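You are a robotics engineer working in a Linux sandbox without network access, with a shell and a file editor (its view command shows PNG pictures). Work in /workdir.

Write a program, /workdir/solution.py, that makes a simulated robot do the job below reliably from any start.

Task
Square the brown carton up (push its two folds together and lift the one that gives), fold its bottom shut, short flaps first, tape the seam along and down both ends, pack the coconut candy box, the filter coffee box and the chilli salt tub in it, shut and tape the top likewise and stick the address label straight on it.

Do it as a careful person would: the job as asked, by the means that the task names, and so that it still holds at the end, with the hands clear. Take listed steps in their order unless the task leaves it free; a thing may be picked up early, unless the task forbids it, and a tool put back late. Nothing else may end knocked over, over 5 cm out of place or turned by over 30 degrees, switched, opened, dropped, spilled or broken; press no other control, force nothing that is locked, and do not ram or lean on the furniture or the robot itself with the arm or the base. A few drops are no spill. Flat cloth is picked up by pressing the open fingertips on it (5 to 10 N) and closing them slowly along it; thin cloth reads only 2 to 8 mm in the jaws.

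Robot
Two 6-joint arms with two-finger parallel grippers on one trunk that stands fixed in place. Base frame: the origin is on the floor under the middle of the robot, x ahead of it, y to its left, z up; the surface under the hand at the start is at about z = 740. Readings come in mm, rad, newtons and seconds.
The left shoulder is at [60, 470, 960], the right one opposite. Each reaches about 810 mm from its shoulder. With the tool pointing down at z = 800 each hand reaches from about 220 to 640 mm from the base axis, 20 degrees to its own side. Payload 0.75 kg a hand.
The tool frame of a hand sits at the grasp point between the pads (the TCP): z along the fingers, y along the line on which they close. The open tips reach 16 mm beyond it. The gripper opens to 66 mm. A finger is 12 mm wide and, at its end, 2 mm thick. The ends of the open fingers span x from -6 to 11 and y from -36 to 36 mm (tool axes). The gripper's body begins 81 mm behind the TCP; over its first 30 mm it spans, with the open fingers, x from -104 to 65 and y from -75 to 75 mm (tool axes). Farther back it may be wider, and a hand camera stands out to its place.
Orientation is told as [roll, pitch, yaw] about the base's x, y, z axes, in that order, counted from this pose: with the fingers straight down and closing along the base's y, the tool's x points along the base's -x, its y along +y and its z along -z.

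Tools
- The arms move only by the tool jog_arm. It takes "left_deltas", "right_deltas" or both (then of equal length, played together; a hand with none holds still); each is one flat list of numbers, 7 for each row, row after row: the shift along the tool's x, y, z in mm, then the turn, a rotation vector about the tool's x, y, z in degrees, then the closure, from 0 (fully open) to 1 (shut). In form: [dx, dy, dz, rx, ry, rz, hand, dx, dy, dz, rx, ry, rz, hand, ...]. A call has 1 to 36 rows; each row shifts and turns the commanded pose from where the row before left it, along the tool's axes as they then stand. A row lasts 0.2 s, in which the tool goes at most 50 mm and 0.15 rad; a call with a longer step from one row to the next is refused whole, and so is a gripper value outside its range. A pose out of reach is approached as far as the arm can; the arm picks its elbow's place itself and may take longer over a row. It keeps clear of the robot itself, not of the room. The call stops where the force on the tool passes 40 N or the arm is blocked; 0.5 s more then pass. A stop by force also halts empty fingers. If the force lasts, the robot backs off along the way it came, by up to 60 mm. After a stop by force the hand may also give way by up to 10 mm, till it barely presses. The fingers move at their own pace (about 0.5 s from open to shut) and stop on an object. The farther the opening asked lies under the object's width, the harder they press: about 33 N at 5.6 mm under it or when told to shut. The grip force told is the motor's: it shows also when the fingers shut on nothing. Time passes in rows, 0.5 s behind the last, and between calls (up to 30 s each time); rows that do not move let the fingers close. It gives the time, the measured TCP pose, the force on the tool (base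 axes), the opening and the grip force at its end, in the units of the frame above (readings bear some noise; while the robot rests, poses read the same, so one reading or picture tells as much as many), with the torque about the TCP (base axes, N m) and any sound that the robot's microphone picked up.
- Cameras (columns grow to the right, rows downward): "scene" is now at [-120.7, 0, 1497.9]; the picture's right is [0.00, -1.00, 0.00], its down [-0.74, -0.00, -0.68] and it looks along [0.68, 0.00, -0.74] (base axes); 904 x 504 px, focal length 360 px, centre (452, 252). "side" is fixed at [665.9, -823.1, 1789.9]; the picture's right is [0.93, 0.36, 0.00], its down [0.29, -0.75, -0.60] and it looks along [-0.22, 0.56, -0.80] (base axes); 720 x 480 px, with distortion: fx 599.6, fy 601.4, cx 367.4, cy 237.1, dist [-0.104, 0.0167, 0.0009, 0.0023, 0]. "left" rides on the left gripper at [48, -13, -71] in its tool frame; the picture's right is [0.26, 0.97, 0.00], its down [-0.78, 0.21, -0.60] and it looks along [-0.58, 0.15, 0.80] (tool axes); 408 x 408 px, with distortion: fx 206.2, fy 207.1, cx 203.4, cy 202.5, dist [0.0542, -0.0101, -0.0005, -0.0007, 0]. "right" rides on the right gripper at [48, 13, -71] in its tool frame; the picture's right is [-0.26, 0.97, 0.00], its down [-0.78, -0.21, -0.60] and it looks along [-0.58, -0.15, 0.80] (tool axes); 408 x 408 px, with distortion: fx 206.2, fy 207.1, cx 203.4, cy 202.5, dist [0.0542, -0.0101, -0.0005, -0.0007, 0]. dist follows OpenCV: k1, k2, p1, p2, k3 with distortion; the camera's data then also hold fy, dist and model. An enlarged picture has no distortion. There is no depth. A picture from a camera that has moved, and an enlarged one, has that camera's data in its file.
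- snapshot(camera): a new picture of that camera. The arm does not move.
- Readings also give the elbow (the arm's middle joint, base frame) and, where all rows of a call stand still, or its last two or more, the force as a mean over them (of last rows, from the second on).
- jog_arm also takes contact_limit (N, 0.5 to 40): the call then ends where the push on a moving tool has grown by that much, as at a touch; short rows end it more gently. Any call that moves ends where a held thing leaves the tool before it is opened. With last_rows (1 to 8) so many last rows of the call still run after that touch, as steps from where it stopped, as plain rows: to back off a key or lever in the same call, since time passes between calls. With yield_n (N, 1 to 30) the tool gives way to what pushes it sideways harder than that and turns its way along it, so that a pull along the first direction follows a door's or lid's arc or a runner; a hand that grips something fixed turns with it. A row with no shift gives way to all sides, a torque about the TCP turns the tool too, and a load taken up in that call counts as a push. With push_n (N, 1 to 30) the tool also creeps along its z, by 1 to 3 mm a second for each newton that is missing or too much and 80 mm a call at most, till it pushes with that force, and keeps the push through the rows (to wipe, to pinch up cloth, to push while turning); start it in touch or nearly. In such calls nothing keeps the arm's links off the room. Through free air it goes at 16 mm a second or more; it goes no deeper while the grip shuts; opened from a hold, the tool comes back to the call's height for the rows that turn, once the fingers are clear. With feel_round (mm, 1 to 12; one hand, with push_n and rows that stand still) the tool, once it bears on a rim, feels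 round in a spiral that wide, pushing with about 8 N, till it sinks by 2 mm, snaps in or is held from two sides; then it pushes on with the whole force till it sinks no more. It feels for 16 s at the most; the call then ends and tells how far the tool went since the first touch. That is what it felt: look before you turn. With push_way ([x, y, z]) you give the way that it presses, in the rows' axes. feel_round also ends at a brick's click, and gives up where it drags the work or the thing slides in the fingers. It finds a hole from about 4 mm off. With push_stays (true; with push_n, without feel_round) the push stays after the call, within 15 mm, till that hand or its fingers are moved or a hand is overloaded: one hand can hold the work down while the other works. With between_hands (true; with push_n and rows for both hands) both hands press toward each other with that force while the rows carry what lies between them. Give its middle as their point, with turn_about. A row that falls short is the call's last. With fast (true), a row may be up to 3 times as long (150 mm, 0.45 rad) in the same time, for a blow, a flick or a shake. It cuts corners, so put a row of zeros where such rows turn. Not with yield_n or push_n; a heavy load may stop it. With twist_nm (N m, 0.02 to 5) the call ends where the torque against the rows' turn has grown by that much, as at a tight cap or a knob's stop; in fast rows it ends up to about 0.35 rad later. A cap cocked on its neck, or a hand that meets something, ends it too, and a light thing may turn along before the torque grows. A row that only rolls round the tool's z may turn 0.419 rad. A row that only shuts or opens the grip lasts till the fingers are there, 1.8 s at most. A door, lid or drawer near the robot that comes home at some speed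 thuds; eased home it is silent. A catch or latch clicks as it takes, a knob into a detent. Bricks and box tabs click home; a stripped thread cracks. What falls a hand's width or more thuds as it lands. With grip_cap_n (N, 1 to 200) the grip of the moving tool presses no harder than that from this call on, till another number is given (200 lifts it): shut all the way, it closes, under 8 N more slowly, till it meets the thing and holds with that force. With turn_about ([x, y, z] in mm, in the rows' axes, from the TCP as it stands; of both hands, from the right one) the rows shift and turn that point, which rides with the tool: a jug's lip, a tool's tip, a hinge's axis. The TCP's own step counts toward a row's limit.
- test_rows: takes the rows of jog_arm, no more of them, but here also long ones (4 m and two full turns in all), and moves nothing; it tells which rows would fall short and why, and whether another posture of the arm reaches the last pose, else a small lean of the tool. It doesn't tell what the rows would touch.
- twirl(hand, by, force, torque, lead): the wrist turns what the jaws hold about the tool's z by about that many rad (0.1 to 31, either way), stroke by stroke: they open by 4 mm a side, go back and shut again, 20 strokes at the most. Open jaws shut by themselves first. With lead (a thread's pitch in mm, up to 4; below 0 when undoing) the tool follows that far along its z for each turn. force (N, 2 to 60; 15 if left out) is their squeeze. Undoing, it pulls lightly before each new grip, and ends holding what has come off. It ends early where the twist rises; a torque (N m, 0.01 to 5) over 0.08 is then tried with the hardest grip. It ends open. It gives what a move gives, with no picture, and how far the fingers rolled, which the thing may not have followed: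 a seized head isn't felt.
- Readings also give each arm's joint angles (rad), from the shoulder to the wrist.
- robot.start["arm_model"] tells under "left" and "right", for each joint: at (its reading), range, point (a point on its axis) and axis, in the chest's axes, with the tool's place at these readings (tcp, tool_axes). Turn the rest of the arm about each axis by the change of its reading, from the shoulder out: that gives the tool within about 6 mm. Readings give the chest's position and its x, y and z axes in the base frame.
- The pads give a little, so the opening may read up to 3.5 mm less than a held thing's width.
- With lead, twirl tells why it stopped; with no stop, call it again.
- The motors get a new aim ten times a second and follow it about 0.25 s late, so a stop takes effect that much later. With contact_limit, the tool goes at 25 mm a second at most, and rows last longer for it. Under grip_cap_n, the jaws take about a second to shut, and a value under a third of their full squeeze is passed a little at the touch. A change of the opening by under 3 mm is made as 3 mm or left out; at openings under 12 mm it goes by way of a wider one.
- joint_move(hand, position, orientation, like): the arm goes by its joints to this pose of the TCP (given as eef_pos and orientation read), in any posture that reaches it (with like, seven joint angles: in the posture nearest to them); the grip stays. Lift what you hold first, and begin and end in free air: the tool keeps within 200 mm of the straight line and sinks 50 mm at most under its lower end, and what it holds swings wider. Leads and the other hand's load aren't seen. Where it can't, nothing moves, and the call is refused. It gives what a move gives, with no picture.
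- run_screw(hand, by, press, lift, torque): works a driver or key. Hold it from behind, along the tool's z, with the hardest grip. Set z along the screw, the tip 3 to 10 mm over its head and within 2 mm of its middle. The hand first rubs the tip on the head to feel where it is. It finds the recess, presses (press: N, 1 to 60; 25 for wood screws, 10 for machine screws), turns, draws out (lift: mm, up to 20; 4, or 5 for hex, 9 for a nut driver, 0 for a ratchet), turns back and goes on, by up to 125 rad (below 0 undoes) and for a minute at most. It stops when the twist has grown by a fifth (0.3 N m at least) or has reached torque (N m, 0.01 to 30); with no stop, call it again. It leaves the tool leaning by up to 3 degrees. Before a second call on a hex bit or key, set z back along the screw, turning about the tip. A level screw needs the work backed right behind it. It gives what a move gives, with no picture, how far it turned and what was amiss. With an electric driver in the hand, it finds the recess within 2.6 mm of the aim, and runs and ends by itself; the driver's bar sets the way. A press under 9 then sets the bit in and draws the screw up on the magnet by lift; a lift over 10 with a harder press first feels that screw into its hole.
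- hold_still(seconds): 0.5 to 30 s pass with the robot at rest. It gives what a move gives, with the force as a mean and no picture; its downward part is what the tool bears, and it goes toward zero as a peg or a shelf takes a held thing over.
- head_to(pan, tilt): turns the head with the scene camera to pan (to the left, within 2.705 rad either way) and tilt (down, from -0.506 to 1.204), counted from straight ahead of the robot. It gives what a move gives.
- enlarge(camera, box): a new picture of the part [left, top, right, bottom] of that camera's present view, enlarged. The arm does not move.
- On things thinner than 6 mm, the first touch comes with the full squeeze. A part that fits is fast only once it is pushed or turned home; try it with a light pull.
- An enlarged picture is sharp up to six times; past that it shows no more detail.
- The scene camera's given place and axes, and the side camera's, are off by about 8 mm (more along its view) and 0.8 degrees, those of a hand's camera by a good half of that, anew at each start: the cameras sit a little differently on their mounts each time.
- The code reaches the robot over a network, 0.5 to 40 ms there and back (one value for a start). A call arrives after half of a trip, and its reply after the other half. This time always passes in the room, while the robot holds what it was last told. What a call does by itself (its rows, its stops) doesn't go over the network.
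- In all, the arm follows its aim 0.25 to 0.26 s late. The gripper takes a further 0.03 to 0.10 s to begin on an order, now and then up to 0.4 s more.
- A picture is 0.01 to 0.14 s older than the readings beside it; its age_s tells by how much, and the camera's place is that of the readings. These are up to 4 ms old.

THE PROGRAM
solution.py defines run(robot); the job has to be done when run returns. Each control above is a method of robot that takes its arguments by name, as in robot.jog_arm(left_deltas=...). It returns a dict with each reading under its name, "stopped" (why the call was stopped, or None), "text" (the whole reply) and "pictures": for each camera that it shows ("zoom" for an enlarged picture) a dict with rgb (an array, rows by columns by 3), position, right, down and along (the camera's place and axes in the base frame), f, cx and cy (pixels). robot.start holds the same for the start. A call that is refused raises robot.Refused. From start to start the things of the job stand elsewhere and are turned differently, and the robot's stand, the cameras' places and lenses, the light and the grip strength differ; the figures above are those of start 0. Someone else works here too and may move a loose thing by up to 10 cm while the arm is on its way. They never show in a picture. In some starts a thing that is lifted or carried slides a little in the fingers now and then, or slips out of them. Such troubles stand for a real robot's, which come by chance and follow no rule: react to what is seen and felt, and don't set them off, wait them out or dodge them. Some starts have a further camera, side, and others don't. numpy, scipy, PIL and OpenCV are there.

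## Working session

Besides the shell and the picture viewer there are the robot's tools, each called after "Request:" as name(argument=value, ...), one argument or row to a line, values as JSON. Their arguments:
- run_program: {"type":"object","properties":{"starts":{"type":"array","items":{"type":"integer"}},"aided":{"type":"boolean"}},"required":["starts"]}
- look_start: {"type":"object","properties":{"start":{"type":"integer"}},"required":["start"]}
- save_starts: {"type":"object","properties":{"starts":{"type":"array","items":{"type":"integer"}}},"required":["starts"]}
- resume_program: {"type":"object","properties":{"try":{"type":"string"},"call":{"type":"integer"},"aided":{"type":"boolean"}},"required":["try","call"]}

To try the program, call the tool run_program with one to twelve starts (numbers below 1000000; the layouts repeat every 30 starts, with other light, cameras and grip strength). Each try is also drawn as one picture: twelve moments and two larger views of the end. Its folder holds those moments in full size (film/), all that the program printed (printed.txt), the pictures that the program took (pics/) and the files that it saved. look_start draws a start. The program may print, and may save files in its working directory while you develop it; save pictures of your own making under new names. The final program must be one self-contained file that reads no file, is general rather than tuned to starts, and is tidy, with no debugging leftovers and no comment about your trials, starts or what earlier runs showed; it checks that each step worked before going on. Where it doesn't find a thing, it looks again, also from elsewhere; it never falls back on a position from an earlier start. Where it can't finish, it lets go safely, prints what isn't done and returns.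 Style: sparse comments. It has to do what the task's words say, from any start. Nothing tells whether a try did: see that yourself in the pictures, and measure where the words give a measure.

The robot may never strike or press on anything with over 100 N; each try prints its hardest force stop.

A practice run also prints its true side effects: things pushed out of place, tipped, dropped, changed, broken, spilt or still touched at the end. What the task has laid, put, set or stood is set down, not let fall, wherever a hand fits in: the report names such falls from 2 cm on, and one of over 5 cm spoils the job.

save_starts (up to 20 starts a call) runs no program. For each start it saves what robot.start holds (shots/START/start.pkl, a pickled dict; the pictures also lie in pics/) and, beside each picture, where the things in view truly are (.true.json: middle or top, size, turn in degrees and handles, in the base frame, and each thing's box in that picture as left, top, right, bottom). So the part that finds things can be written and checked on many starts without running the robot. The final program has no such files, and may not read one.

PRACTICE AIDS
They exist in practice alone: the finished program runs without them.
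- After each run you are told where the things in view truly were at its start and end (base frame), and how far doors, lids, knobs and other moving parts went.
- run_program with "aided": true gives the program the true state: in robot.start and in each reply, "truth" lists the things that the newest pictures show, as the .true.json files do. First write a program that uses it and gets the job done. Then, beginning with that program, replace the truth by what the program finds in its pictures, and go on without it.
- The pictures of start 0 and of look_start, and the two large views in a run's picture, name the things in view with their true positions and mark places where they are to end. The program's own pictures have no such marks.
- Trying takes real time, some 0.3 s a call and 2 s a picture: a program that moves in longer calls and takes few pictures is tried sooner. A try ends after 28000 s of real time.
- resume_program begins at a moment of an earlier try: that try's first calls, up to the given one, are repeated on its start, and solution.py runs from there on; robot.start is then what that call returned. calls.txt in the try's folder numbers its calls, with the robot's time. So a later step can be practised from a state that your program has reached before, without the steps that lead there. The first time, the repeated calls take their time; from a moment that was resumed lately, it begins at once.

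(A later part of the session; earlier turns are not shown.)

Request:
run_program(
  starts=[213,3,12,19,24,6],
  aided=true,
)

```text
start 213: the program ran to its end; ended at 595 s after 512 calls; force stops 0; side effects: parcel gun on the floor; picture: runs/114_start213/film.png
truly, at the start (base frame, mm): brown carton middle [445.0, -114.0, 742.0], turned -63.0 degrees; coconut candy box middle [481.0, 100.0, 757.0], turned 166.0 degrees; brown carton inside top [405.0, -134.0, 823.0], turned -63.0 degrees; filter coffee box middle [428.0, 319.0, 760.0], turned -73.0 degrees; chilli salt tub middle [354.0, 140.0, 763.0], turned -51.0 degrees; address label middle [552.0, 235.0, 815.0], turned -103.0 degrees; brown carton left bottom flap middle [354.0, -126.0, 748.0], turned to 0.0 degrees (shut 90.0, open 0.0); brown carton front bottom flap middle [364.0, -155.0, 742.0], turned to 0.0 degrees (shut 90.0, open 0.0); brown carton left wall middle [432.0, -87.0, 748.0], turned to 2.0 degrees (shut 90.0, open 0.0); brown carton back bottom flap middle [436.0, -298.0, 751.0], turned to 0.0 degrees (shut 90.0, open 0.0); brown carton back wall middle [517.0, -257.0, 751.0], turned to 178.0 degrees (shut 90.0, open 0.0); brown carton left top flap middle [510.0, -48.0, 748.0], turned to 0.0 degrees (shut 90.0, open 0.0); brown carton front top flap middle [527.0, -73.0, 742.0], turned to 0.0 degrees (shut 90.0, open 0.0); brown carton back top flap middle [599.0, -215.0, 751.0], turned to 0.0 degrees (shut 90.0, open 0.0); label feeder middle [577.0, 229.0, 777.0], turned -103.0 degrees; red tape gun middle [529.0, -446.0, 769.0], turned 3.0 degrees
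truly, at the end (base frame, mm): brown carton middle [284.0, -221.0, 871.0], turned -90.0 degrees; coconut candy box middle [481.0, 100.0, 757.0], turned 166.0 degrees; brown carton inside top [366.0, -221.0, 916.0], turned -90.0 degrees; filter coffee box middle [428.0, 319.0, 760.0], turned -73.0 degrees; chilli salt tub middle [354.0, 140.0, 763.0], turned -51.0 degrees; address label middle [552.0, 235.0, 815.0], turned -103.0 degrees; brown carton right bottom flap middle [364.0, -290.0, 916.0], turned to 93.1 degrees (shut 90.0, open 0.0); brown carton right wall middle [365.0, -330.0, 871.0], turned to 92.0 degrees (shut 90.0, open 0.0); brown carton front bottom flap middle [325.0, -221.0, 922.0], turned to 90.3 degrees (shut 90.0, open 0.0); brown carton back bottom flap middle [407.0, -216.0, 922.0], turned to 90.2 degrees (shut 90.0, open 0.0); brown carton right top flap middle [365.0, -331.0, 784.0], turned to -0.1 degrees (shut 90.0, open 0.0); brown carton back wall middle [447.0, -216.0, 871.0], turned to 88.0 degrees (shut 90.0, open 0.0); brown carton left bottom flap middle [368.0, -147.0, 918.0], turned to 90.0 degrees (shut 90.0, open 0.0)
truly, parts that move: brown carton left bottom flap turns from 90 (shut) to 0 (open) degrees: 0 at the start, 0 to 105.8 on the way, 90 at the end; brown carton front bottom flap turns from 90 (shut) to 0 (open) degrees: 0 at the start, 0 to 90.3 on the way, 90.3 at the end; brown carton left wall turns from 90 (shut) to 0 (open) degrees: 2 at the start, 2 to 135 on the way, 92 at the end; brown carton back bottom flap turns from 90 (shut) to 0 (open) degrees: 0 at the start, 0 to 90.8 on the way, 90.2 at the end; brown carton back wall turns from 90 (shut) to 0 (open) degrees: 178 at the start, 45 to 178 on the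 way, 88 at the end; brown carton left top flap turns from 90 (shut) to 0 (open) degrees: 0 at the start, 0 to 0.1 on the way, 0.1 at the end; brown carton front top flap turns from 90 (shut) to 0 (open) degrees: 0 at the start, -1.4 to 2.7 on the way, 2.2 at the end; brown carton back top flap turns from 90 (shut) to 0 (open) degrees: 0 at the start, 0 to 2.5 on the way, 0.7 at the end
Trouble taping the bottom: the tape does not cover the seam and both ends.
Trouble taping the bottom: the tape gun has slipped out of the fingers.
Trouble taping the bottom: the tape gun has slipped out of the fingers.
Trouble taping the bottom: the tape gun is not seen.
Trouble taping the bottom: the tape gun is not seen.
Not done: taping the bottom, turning the carton upright, packing the goods, folding the top shut, taping the top, sticking the label on.

start 3: the program ran to its end; ended at 470 s after 377 calls; force stops 0; side effects: none; picture: runs/114_start3/film.png
truly, at the start (base frame, mm): brown carton middle [445.0, -114.0, 742.0], turned -63.0 degrees; coconut candy box middle [481.0, 100.0, 757.0], turned 166.0 degrees; brown carton inside top [405.0, -134.0, 823.0], turned -63.0 degrees; filter coffee box middle [428.0, 319.0, 760.0], turned -73.0 degrees; chilli salt tub middle [354.0, 140.0, 763.0], turned -51.0 degrees; address label middle [552.0, 235.0, 815.0], turned -103.0 degrees; brown carton left bottom flap middle [354.0, -126.0, 748.0], turned to 0.0 degrees (shut 90.0, open 0.0); brown carton front bottom flap middle [364.0, -155.0, 742.0], turned to 0.0 degrees (shut 90.0, open 0.0); brown carton left wall middle [432.0, -87.0, 748.0], turned to 2.0 degrees (shut 90.0, open 0.0); brown carton back bottom flap middle [436.0, -298.0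, 751.0], turned to 0.0 degrees (shut 90.0, open 0.0); brown carton left top flap middle [510.0, -48.0, 748.0], turned to 0.0 degrees (shut 90.0, open 0.0); label feeder middle [577.0, 229.0, 777.0], turned -103.0 degrees; brown carton front top flap middle [527.0, -73.0, 742.0], turned to 0.0 degrees (shut 90.0, open 0.0); brown carton back wall middle [517.0, -257.0, 751.0], turned to 178.0 degrees (shut 90.0, open 0.0); brown carton right bottom flap middle [453.0, -323.0, 745.0], turned to -0.0 degrees (shut 90.0, open 0.0); brown carton right wall middle [531.0, -284.0, 745.0], turned to 2.0 degrees (shut 90.0, open 0.0)
truly, at the end (base frame, mm): brown carton middle [280.0, -212.0, 871.0], turned -93.0 degrees; coconut candy box middle [481.0, 100.0, 757.0], turned 166.0 degrees; brown carton inside top [362.0, -216.0, 916.0], turned -93.0 degrees; filter coffee box middle [428.0, 319.0, 760.0], turned -73.0 degrees; chilli salt tub middle [354.0, 140.0, 763.0], turned -51.0 degrees; address label middle [552.0, 235.0, 815.0], turned -103.0 degrees; brown carton left wall middle [368.0, -104.0, 871.0], turned to 90.2 degrees (shut 90.0, open 0.0); brown carton right wall middle [355.0, -328.0, 871.0], turned to 90.2 degrees (shut 90.0, open 0.0); brown carton left bottom flap middle [366.0, -145.0, 918.0], turned to 90.0 degrees (shut 90.0, open 0.0); brown carton right bottom flap middle [357.0, -288.0, 913.0], turned to 98.0 degrees (shut 90.0, open 0.0); brown carton left top flap middle [368.0, -104.0, 784.0], turned to -0.0 degrees (shut 90.0, open 0.0); brown carton right top flap middle [355.0, -328.0, 784.0], turned to 0.0 degrees (shut 90.0, open 0.0); brown carton front bottom flap middle [321.0, -214.0, 922.0], turned to 90.3 degrees (shut 90.0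, open 0.0); brown carton back bottom flap middle [403.0, -218.0, 922.0], turned to 90.3 degrees (shut 90.0, open 0.0); brown carton back wall middle [443.0, -221.0, 871.0], turned to 89.8 degrees (shut 90.0, open 0.0); brown carton back top flap middle [442.0, -220.0, 780.0], turned to 1.7 degrees (shut 90.0, open 0.0)
truly, parts that move: brown carton left bottom flap turns from 90 (shut) to 0 (open) degrees: 0 at the start, 0 to 106.5 on the way, 90 at the end; brown carton front bottom flap turns from 90 (shut) to 0 (open) degrees: 0 at the start, -1 to 90.3 on the way, 90.3 at the end; brown carton left wall turns from 90 (shut) to 0 (open) degrees: 2 at the start, 2 to 135 on the way, 90.2 at the end; brown carton back bottom flap turns from 90 (shut) to 0 (open) degrees: 0 at the start, -0.2 to 90.9 on the way, 90.3 at the end; brown carton left top flap turns from 90 (shut) to 0 (open) degrees: 0 at the start, 0 to 0 on the way, -0 at the end; brown carton front top flap turns from 90 (shut) to 0 (open) degrees: 0 at the start, -2.7 to 13.5 on the way, -0 at the end; brown carton back wall turns from 90 (shut) to 0 (open) degrees: 178 at the start, 45 to 178 on the way, 89.8 at the end; brown carton right bottom flap turns from 90 (shut) to 0 (open) degrees: -0 at the start, -0 to 163.4 on the way, 98 at the end
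Trouble folding the bottom shut: the far long flap did not go down.

start 12: the program ran to its end; ended at 285 s after 238 calls; force stops 0; side effects: none; picture: runs/114_start12/film.png
truly, at the start (base frame, mm): brown carton middle [400.0, -120.0, 742.0], turned -90.0 degrees; coconut candy box middle [320.0, 60.0, 757.0], turned 0.0 degrees; brown carton inside top [355.0, -120.0, 823.0], turned -90.0 degrees; filter coffee box middle [437.0, 260.0, 760.0], turned 0.0 degrees; chilli salt tub middle [282.0, 302.0, 763.0], turned 103.0 degrees; address label middle [505.0, 160.0, 815.0], turned -90.0 degrees; brown carton left bottom flap middle [313.0, -90.0, 748.0], turned to 0.0 degrees (shut 90.0, open 0.0); brown carton front bottom flap middle [309.0, -120.0, 742.0], turned to 0.0 degrees (shut 90.0, open 0.0); brown carton left wall middle [400.0, -90.0, 748.0], turned to 2.0 degrees (shut 90.0, open 0.0); label feeder middle [531.0, 160.0, 777.0], turned -90.0 degrees; brown carton back bottom flap middle [309.0, -280.0, 751.0], turned to 0.0 degrees (shut 90.0, open 0.0); brown carton left top flap middle [487.0, -90.0, 748.0], turned to 0.0 degrees (shut 90.0, open 0.0); brown carton front top flap middle [491.0, -120.0, 742.0], turned to 0.0 degrees (shut 90.0, open 0.0); brown carton back wall middle [400.0, -280.0, 751.0], turned to 178.0 degrees (shut 90.0, open 0.0); brown carton right bottom flap middle [313.0, -310.0, 745.0], turned to -0.0 degrees (shut 90.0, open 0.0); brown carton right wall middle [400.0, -310.0, 745.0], turned to 2.0 degrees (shut 90.0, open 0.0)
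truly, at the end (base frame, mm): brown carton middle [484.0, -308.0, 767.0], turned -46.0 degrees; coconut candy box middle [320.0, 60.0, 757.0], turned 0.0 degrees; brown carton inside top [441.0, -325.0, 848.0], turned -46.0 degrees; filter coffee box middle [437.0, 260.0, 760.0], turned 0.0 degrees; chilli salt tub middle [282.0, 302.0, 763.0], turned 103.0 degrees; address label middle [505.0, 160.0, 815.0], turned -90.0 degrees; brown carton back bottom flap middle [398.0, -344.0, 927.0], turned to 4.9 degrees (shut 90.0, open 0.0); brown carton back wall middle [463.0, -280.0, 927.0], turned to 90.7 degrees (shut 90.0, open 0.0); brown carton left bottom flap middle [374.0, -287.0, 832.0], turned to 61.6 degrees (shut 90.0, open 0.0); brown carton back top flap middle [529.0, -217.0, 925.0], turned to -1.1 degrees (shut 90.0, open 0.0); brown carton right bottom flap middle [483.0, -382.0, 865.0], turned to 79.4 degrees (shut 90.0, open 0.0); brown carton left wall middle [397.0, -216.0, 823.0], turned to 89.3 degrees (shut 90.0, open 0.0); brown carton right wall middle [550.0, -372.0, 872.0], turned to 89.3 degrees (shut 90.0, open 0.0)
truly, parts that move: brown carton left bottom flap turns from 90 (shut) to 0 (open) degrees: 0 at the start, 0 to 106.8 on the way, 61.6 at the end; brown carton front bottom flap turns from 90 (shut) to 0 (open) degrees: 0 at the start, -1.1 to 0 on the way, -1.1 at the end; brown carton left wall turns from 90 (shut) to 0 (open) degrees: 2 at the start, 2 to 135 on the way, 89.3 at the end; brown carton back bottom flap turns from 90 (shut) to 0 (open) degrees: 0 at the start, 0 to 32.3 on the way, 4.9 at the end; brown carton left top flap turns from 90 (shut) to 0 (open) degrees: 0 at the start, 0 to 0 on the way, -0 at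 the end; brown carton front top flap turns from 90 (shut) to 0 (open) degrees: 0 at the start, -0.6 to 13.1 on the way, 1.2 at the end; brown carton back wall turns from 90 (shut) to 0 (open) degrees: 178 at the start, 45 to 178 on the way, 90.7 at the end; brown carton right bottom flap turns from 90 (shut) to 0 (open) degrees: -0 at the start, -0 to 143.5 on the way, 79.4 at the end
Trouble folding the bottom shut: the far long flap did not go down.
Trouble folding the bottom shut: the left arm has no way through [[518.0, -129.0, 951.0], [516.0, -154.0, 876.0], [512.0, -186.0, 871.0], [512.0, -186.0, 879.0], [438.0, -147.0, 879.0], [365.0, -108.0, 879.0], [365.0, -108.0, 868.0], [365.0, -80.0, 869.0], [365.0, -50.0, 941.0]].
Trouble folding the bottom shut: the left arm has no way through [[518.0, -129.0, 951.0], [516.0, -154.0, 876.0], [512.0, -186.0, 871.0], [512.0, -186.0, 879.0], [438.0, -147.0, 879.0], [365.0, -108.0, 879.0], [365.0, -108.0, 868.0], [365.0, -80.0, 869.0], [365.0, -50.0, 941.0]].
Trouble folding the bottom shut: the left arm has no way through [[518.0, -129.0, 951.0], [516.0, -154.0, 876.0], [512.0, -186.0, 871.0], [512.0, -186.0, 879.0], [438.0, -147.0, 879.0], [365.0, -108.0, 879.0], [365.0, -108.0, 868.0], [365.0, -80.0, 869.0], [365.0, -50.0, 941.0]].
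Not done: folding the bottom shut, taping the bottom, turning the carton upright, packing the goods, folding the top shut, taping the top, sticking the label on.

start 19: the program ran to its end; ended at 399 s after 332 calls; force stops 0; side effects: none; picture: runs/114_start19/film.png
truly, at the start (base frame, mm): brown carton middle [357.0, -113.0, 742.0], turned -100.0 degrees; coconut candy box middle [553.0, 45.0, 757.0], turned -179.0 degrees; brown carton inside top [313.0, -106.0, 823.0], turned -100.0 degrees; filter coffee box middle [340.0, 293.0, 760.0], turned -140.0 degrees; chilli salt tub middle [398.0, 83.0, 763.0], turned -168.0 degrees; address label middle [559.0, 162.0, 815.0], turned -78.0 degrees; brown carton left wall middle [362.0, -83.0, 748.0], turned to 2.0 degrees (shut 90.0, open 0.0); brown carton left bottom flap middle [276.0, -69.0, 748.0], turned to 0.0 degrees (shut 90.0, open 0.0); brown carton front bottom flap middle [267.0, -98.0, 742.0], turned to 0.0 degrees (shut 90.0, open 0.0); brown carton left top flap middle [448.0, -98.0, 748.0], turned to 0.0 degrees (shut 90.0, open 0.0); brown carton front top flap middle [447.0, -128.0, 742.0], turned to 0.0 degrees (shut 90.0, open 0.0); brown carton back wall middle [330.0, -271.0, 751.0], turned to 178.0 degrees (shut 90.0, open 0.0); brown carton back bottom flap middle [240.0, -255.0, 751.0], turned to 0.0 degrees (shut 90.0, open 0.0); brown carton back top flap middle [420.0, -286.0, 751.0], turned to 0.0 degrees (shut 90.0, open 0.0); label feeder middle [585.0, 167.0, 777.0], turned -78.0 degrees
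truly, at the end (base frame, mm): brown carton middle [285.0, -215.0, 871.0], turned -93.0 degrees; coconut candy box middle [553.0, 45.0, 757.0], turned -179.0 degrees; brown carton inside top [367.0, -219.0, 916.0], turned -93.0 degrees; filter coffee box middle [340.0, 293.0, 760.0], turned -140.0 degrees; chilli salt tub middle [399.0, 91.0, 763.0], turned -167.0 degrees; address label middle [559.0, 162.0, 815.0], turned -78.0 degrees; brown carton right wall middle [361.0, -330.0, 871.0], turned to 90.6 degrees (shut 90.0, open 0.0); brown carton left wall middle [373.0, -107.0, 871.0], turned to 90.6 degrees (shut 90.0, open 0.0); brown carton right bottom flap middle [363.0, -289.0, 918.0], turned to 90.2 degrees (shut 90.0, open 0.0); brown carton left bottom flap middle [371.0, -147.0, 918.0], turned to 90.0 degrees (shut 90.0, open 0.0); brown carton right top flap middle [361.0, -330.0, 784.0], turned to -0.0 degrees (shut 90.0, open 0.0); brown carton left top flap middle [373.0, -107.0, 784.0], turned to 0.0 degrees (shut 90.0, open 0.0); brown carton front bottom flap middle [326.0, -217.0, 922.0], turned to 90.3 degrees (shut 90.0, open 0.0); brown carton back bottom flap middle [408.0, -220.0, 922.0], turned to 90.3 degrees (shut 90.0, open 0.0); red tape gun middle [428.0, -509.0, 769.0], turned 13.0 degrees; brown carton back wall middle [449.0, -222.0, 871.0], turned to 89.4 degrees (shut 90.0, open 0.0)
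truly, parts that move: brown carton left wall turns from 90 (shut) to 0 (open) degrees: 2 at the start, 2 to 135 on the way, 90.6 at the end; brown carton left bottom flap turns from 90 (shut) to 0 (open) degrees: 0 at the start, 0 to 104.9 on the way, 90 at the end; brown carton front bottom flap turns from 90 (shut) to 0 (open) degrees: 0 at the start, 0 to 90.3 on the way, 90.3 at the end; brown carton left top flap turns from 90 (shut) to 0 (open) degrees: 0 at the start, 0 to 0 on the way, 0 at the end; brown carton front top flap turns from 90 (shut) to 0 (open) degrees: 0 at the start, -1.2 to 1.6 on the way, -0 at the end; brown carton back wall turns from 90 (shut) to 0 (open) degrees: 178 at the start, 45 to 178 on the way, 89.4 at the end; brown carton back bottom flap turns from 90 (shut) to 0 (open) degrees: 0 at the start, 0 to 90.4 on the way, 90.3 at the end; brown carton back top flap turns from 90 (shut) to 0 (open) degrees: 0 at the start, -0.5 to 2.6 on the way, 1.4 at the end

start 24: the program ran to its end; ended at 441 s after 374 calls; force stops 0; side effects: none; picture: runs/114_start24/film.png
truly, at the start (base frame, mm): brown carton middle [436.0, -91.0, 742.0], turned -89.0 degrees; coconut candy box middle [429.0, 98.0, 757.0], turned 16.0 degrees; brown carton inside top [391.0, -92.0, 823.0], turned -89.0 degrees; filter coffee box middle [434.0, 245.0, 760.0], turned -141.0 degrees; chilli salt tub middle [316.0, 316.0, 763.0], turned 62.0 degrees; address label middle [587.0, 222.0, 815.0], turned -111.0 degrees; brown carton left bottom flap middle [348.0, -63.0, 748.0], turned to 0.0 degrees (shut 90.0, open 0.0); brown carton front bottom flap middle [344.0, -93.0, 742.0], turned to 0.0 degrees (shut 90.0, open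 0.0); brown carton left wall middle [435.0, -61.0, 748.0], turned to 2.0 degrees (shut 90.0, open 0.0); brown carton back bottom flap middle [347.0, -253.0, 751.0], turned to 0.0 degrees (shut 90.0, open 0.0); brown carton back wall middle [439.0, -251.0, 751.0], turned to 178.0 degrees (shut 90.0, open 0.0); brown carton left top flap middle [523.0, -59.0, 748.0], turned to 0.0 degrees (shut 90.0, open 0.0); brown carton right bottom flap middle [352.0, -283.0, 745.0], turned to -0.0 degrees (shut 90.0, open 0.0); brown carton front top flap middle [527.0, -90.0, 742.0], turned to 0.0 degrees (shut 90.0, open 0.0); label feeder middle [611.0, 213.0, 777.0], turned -111.0 degrees; brown carton right wall middle [439.0, -281.0, 745.0], turned to 2.0 degrees (shut 90.0, open 0.0)
truly, at the end (base frame, mm): brown carton middle [310.0, -197.0, 871.0], turned -92.0 degrees; coconut candy box middle [429.0, 98.0, 757.0], turned 16.0 degrees; brown carton inside top [391.0, -201.0, 916.0], turned -92.0 degrees; filter coffee box middle [434.0, 245.0, 760.0], turned -141.0 degrees; chilli salt tub middle [316.0, 316.0, 763.0], turned 62.0 degrees; address label middle [587.0, 222.0, 815.0], turned -111.0 degrees; brown carton front bottom flap middle [324.0, -198.0, 960.0], turned to 20.6 degrees (shut 90.0, open 0.0); brown carton right bottom flap middle [390.0, -275.0, 914.0], turned to 95.3 degrees (shut 90.0, open 0.0); brown carton back bottom flap middle [440.0, -209.0, 946.0], turned to 53.2 degrees (shut 90.0, open 0.0); brown carton right wall middle [386.0, -316.0, 871.0], turned to 87.7 degrees (shut 90.0, open 0.0); brown carton left bottom flap middle [393.0, -133.0, 919.0], turned to 88.0 degrees (shut 90.0, open 0.0); brown carton back wall middle [473.0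, -210.0, 871.0], turned to 92.3 degrees (shut 90.0, open 0.0); brown carton right top flap middle [386.0, -315.0, 784.0], turned to 0.3 degrees (shut 90.0, open 0.0); brown carton left wall middle [396.0, -92.0, 871.0], turned to 87.7 degrees (shut 90.0, open 0.0); brown carton front top flap middle [308.0, -197.0, 780.0], turned to -1.0 degrees (shut 90.0, open 0.0)
truly, parts that move: brown carton left bottom flap turns from 90 (shut) to 0 (open) degrees: 0 at the start, 0 to 112.2 on the way, 88 at the end; brown carton front bottom flap turns from 90 (shut) to 0 (open) degrees: 0 at the start, 0 to 40.9 on the way, 20.6 at the end; brown carton left wall turns from 90 (shut) to 0 (open) degrees: 2 at the start, 2 to 135 on the way, 87.7 at the end; brown carton back bottom flap turns from 90 (shut) to 0 (open) degrees: 0 at the start, 0 to 90.7 on the way, 53.2 at the end; brown carton back wall turns from 90 (shut) to 0 (open) degrees: 178 at the start, 45 to 178 on the way, 92.3 at the end; brown carton left top flap turns from 90 (shut) to 0 (open) degrees: 0 at the start, 0 to 0 on the way, 0 at the end; brown carton right bottom flap turns from 90 (shut) to 0 (open) degrees: -0 at the start, -0 to 159.5 on the way, 95.3 at the end; brown carton front top flap turns from 90 (shut) to 0 (open) degrees: 0 at the start, -7.8 to 1.1 on the way, -1 at the end
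Trouble folding the bottom shut: injected.
Trouble folding the bottom shut: the carton has been moved.
Trouble folding the bottom shut: the carton has been moved.
Trouble folding the bottom shut: the carton has been moved.
Not done: folding the bottom shut, taping the bottom, turning the carton upright, packing the goods, folding the top shut, taping the top, sticking the label on.

start 6: the program ran to its end; ended at 419 s after 355 calls; force stops 0; side effects: none; picture: runs/114_start6/film.png
truly, at the start (base frame, mm): brown carton middle [414.0, -124.0, 742.0], turned -86.0 degrees; coconut candy box middle [400.0, 140.0, 757.0], turned -155.0 degrees; brown carton inside top [369.0, -127.0, 823.0], turned -86.0 degrees; filter coffee box middle [381.0, 258.0, 760.0], turned -21.0 degrees; chilli salt tub middle [461.0, 395.0, 763.0], turned -92.0 degrees; address label middle [582.0, 250.0, 815.0], turned -78.0 degrees; brown carton left bottom flap middle [324.0, -100.0, 748.0], turned to 0.0 degrees (shut 90.0, open 0.0); brown carton left wall middle [412.0, -94.0, 748.0], turned to 2.0 degrees (shut 90.0, open 0.0); brown carton front bottom flap middle [323.0, -131.0, 742.0], turned to 0.0 degrees (shut 90.0, open 0.0); brown carton left top flap middle [499.0, -87.0, 748.0], turned to 0.0 degrees (shut 90.0, open 0.0); brown carton front top flap middle [505.0, -117.0, 742.0], turned to 0.0 degrees (shut 90.0, open 0.0); brown carton back bottom flap middle [335.0, -290.0, 751.0], turned to 0.0 degrees (shut 90.0, open 0.0); brown carton back wall middle [426.0, -283.0, 751.0], turned to 178.0 degrees (shut 90.0, open 0.0); brown carton back top flap middle [517.0, -276.0, 751.0], turned to 0.0 degrees (shut 90.0, open 0.0); label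 feeder middle [607.0, 256.0, 777.0], turned -78.0 degrees
truly, at the end (base frame, mm): brown carton middle [287.0, -211.0, 871.0], turned -93.0 degrees; coconut candy box middle [400.0, 140.0, 757.0], turned -155.0 degrees; brown carton inside top [369.0, -215.0, 916.0], turned -93.0 degrees; filter coffee box middle [381.0, 258.0, 760.0], turned -21.0 degrees; chilli salt tub middle [461.0, 395.0, 763.0], turned -92.0 degrees; address label middle [582.0, 250.0, 815.0], turned -78.0 degrees; brown carton left wall middle [375.0, -102.0, 871.0], turned to 90.9 degrees (shut 90.0, open 0.0); brown carton right wall middle [363.0, -326.0, 871.0], turned to 90.9 degrees (shut 90.0, open 0.0); brown carton left bottom flap middle [374.0, -143.0, 918.0], turned to 90.0 degrees (shut 90.0, open 0.0); brown carton right bottom flap middle [364.0, -285.0, 912.0], turned to 98.2 degrees (shut 90.0, open 0.0); brown carton left top flap middle [375.0, -102.0, 784.0], turned to 0.0 degrees (shut 90.0, open 0.0); brown carton right top flap middle [362.0, -326.0, 784.0], turned to -0.0 degrees (shut 90.0, open 0.0); brown carton back bottom flap middle [410.0, -215.0, 922.0], turned to 90.3 degrees (shut 90.0, open 0.0); brown carton front bottom flap middle [328.0, -213.0, 922.0], turned to 90.3 degrees (shut 90.0, open 0.0); brown carton back wall middle [451.0, -217.0, 871.0], turned to 89.1 degrees (shut 90.0, open 0.0); red tape gun middle [524.0, -468.0, 769.0], turned 5.0 degrees
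truly, parts that move: brown carton left bottom flap turns from 90 (shut) to 0 (open) degrees: 0 at the start, 0 to 107 on the way, 90 at the end; brown carton left wall turns from 90 (shut) to 0 (open) degrees: 2 at the start, 2 to 135 on the way, 90.9 at the end; brown carton front bottom flap turns from 90 (shut) to 0 (open) degrees: 0 at the start, 0 to 90.3 on the way, 90.3 at the end; brown carton left top flap turns from 90 (shut) to 0 (open) degrees: 0 at the start, 0 to 0 on the way, 0 at the end; brown carton front top flap turns from 90 (shut) to 0 (open) degrees: 0 at the start, -5.2 to 1 on the way, 0.4 at the end; brown carton back bottom flap turns from 90 (shut) to 0 (open) degrees: 0 at the start, 0 to 90.9 on the way, 90.3 at the end; brown carton back wall turns from 90 (shut) to 0 (open) degrees: 178 at the start, 45 to 178 on the way, 89.1 at the end; brown carton back top flap turns from 90 (shut) to 0 (open) degrees: 0 at the start, -0.1 to 6.4 on the way, 0.9 at the end
Trouble folding the bottom shut: injected.
```

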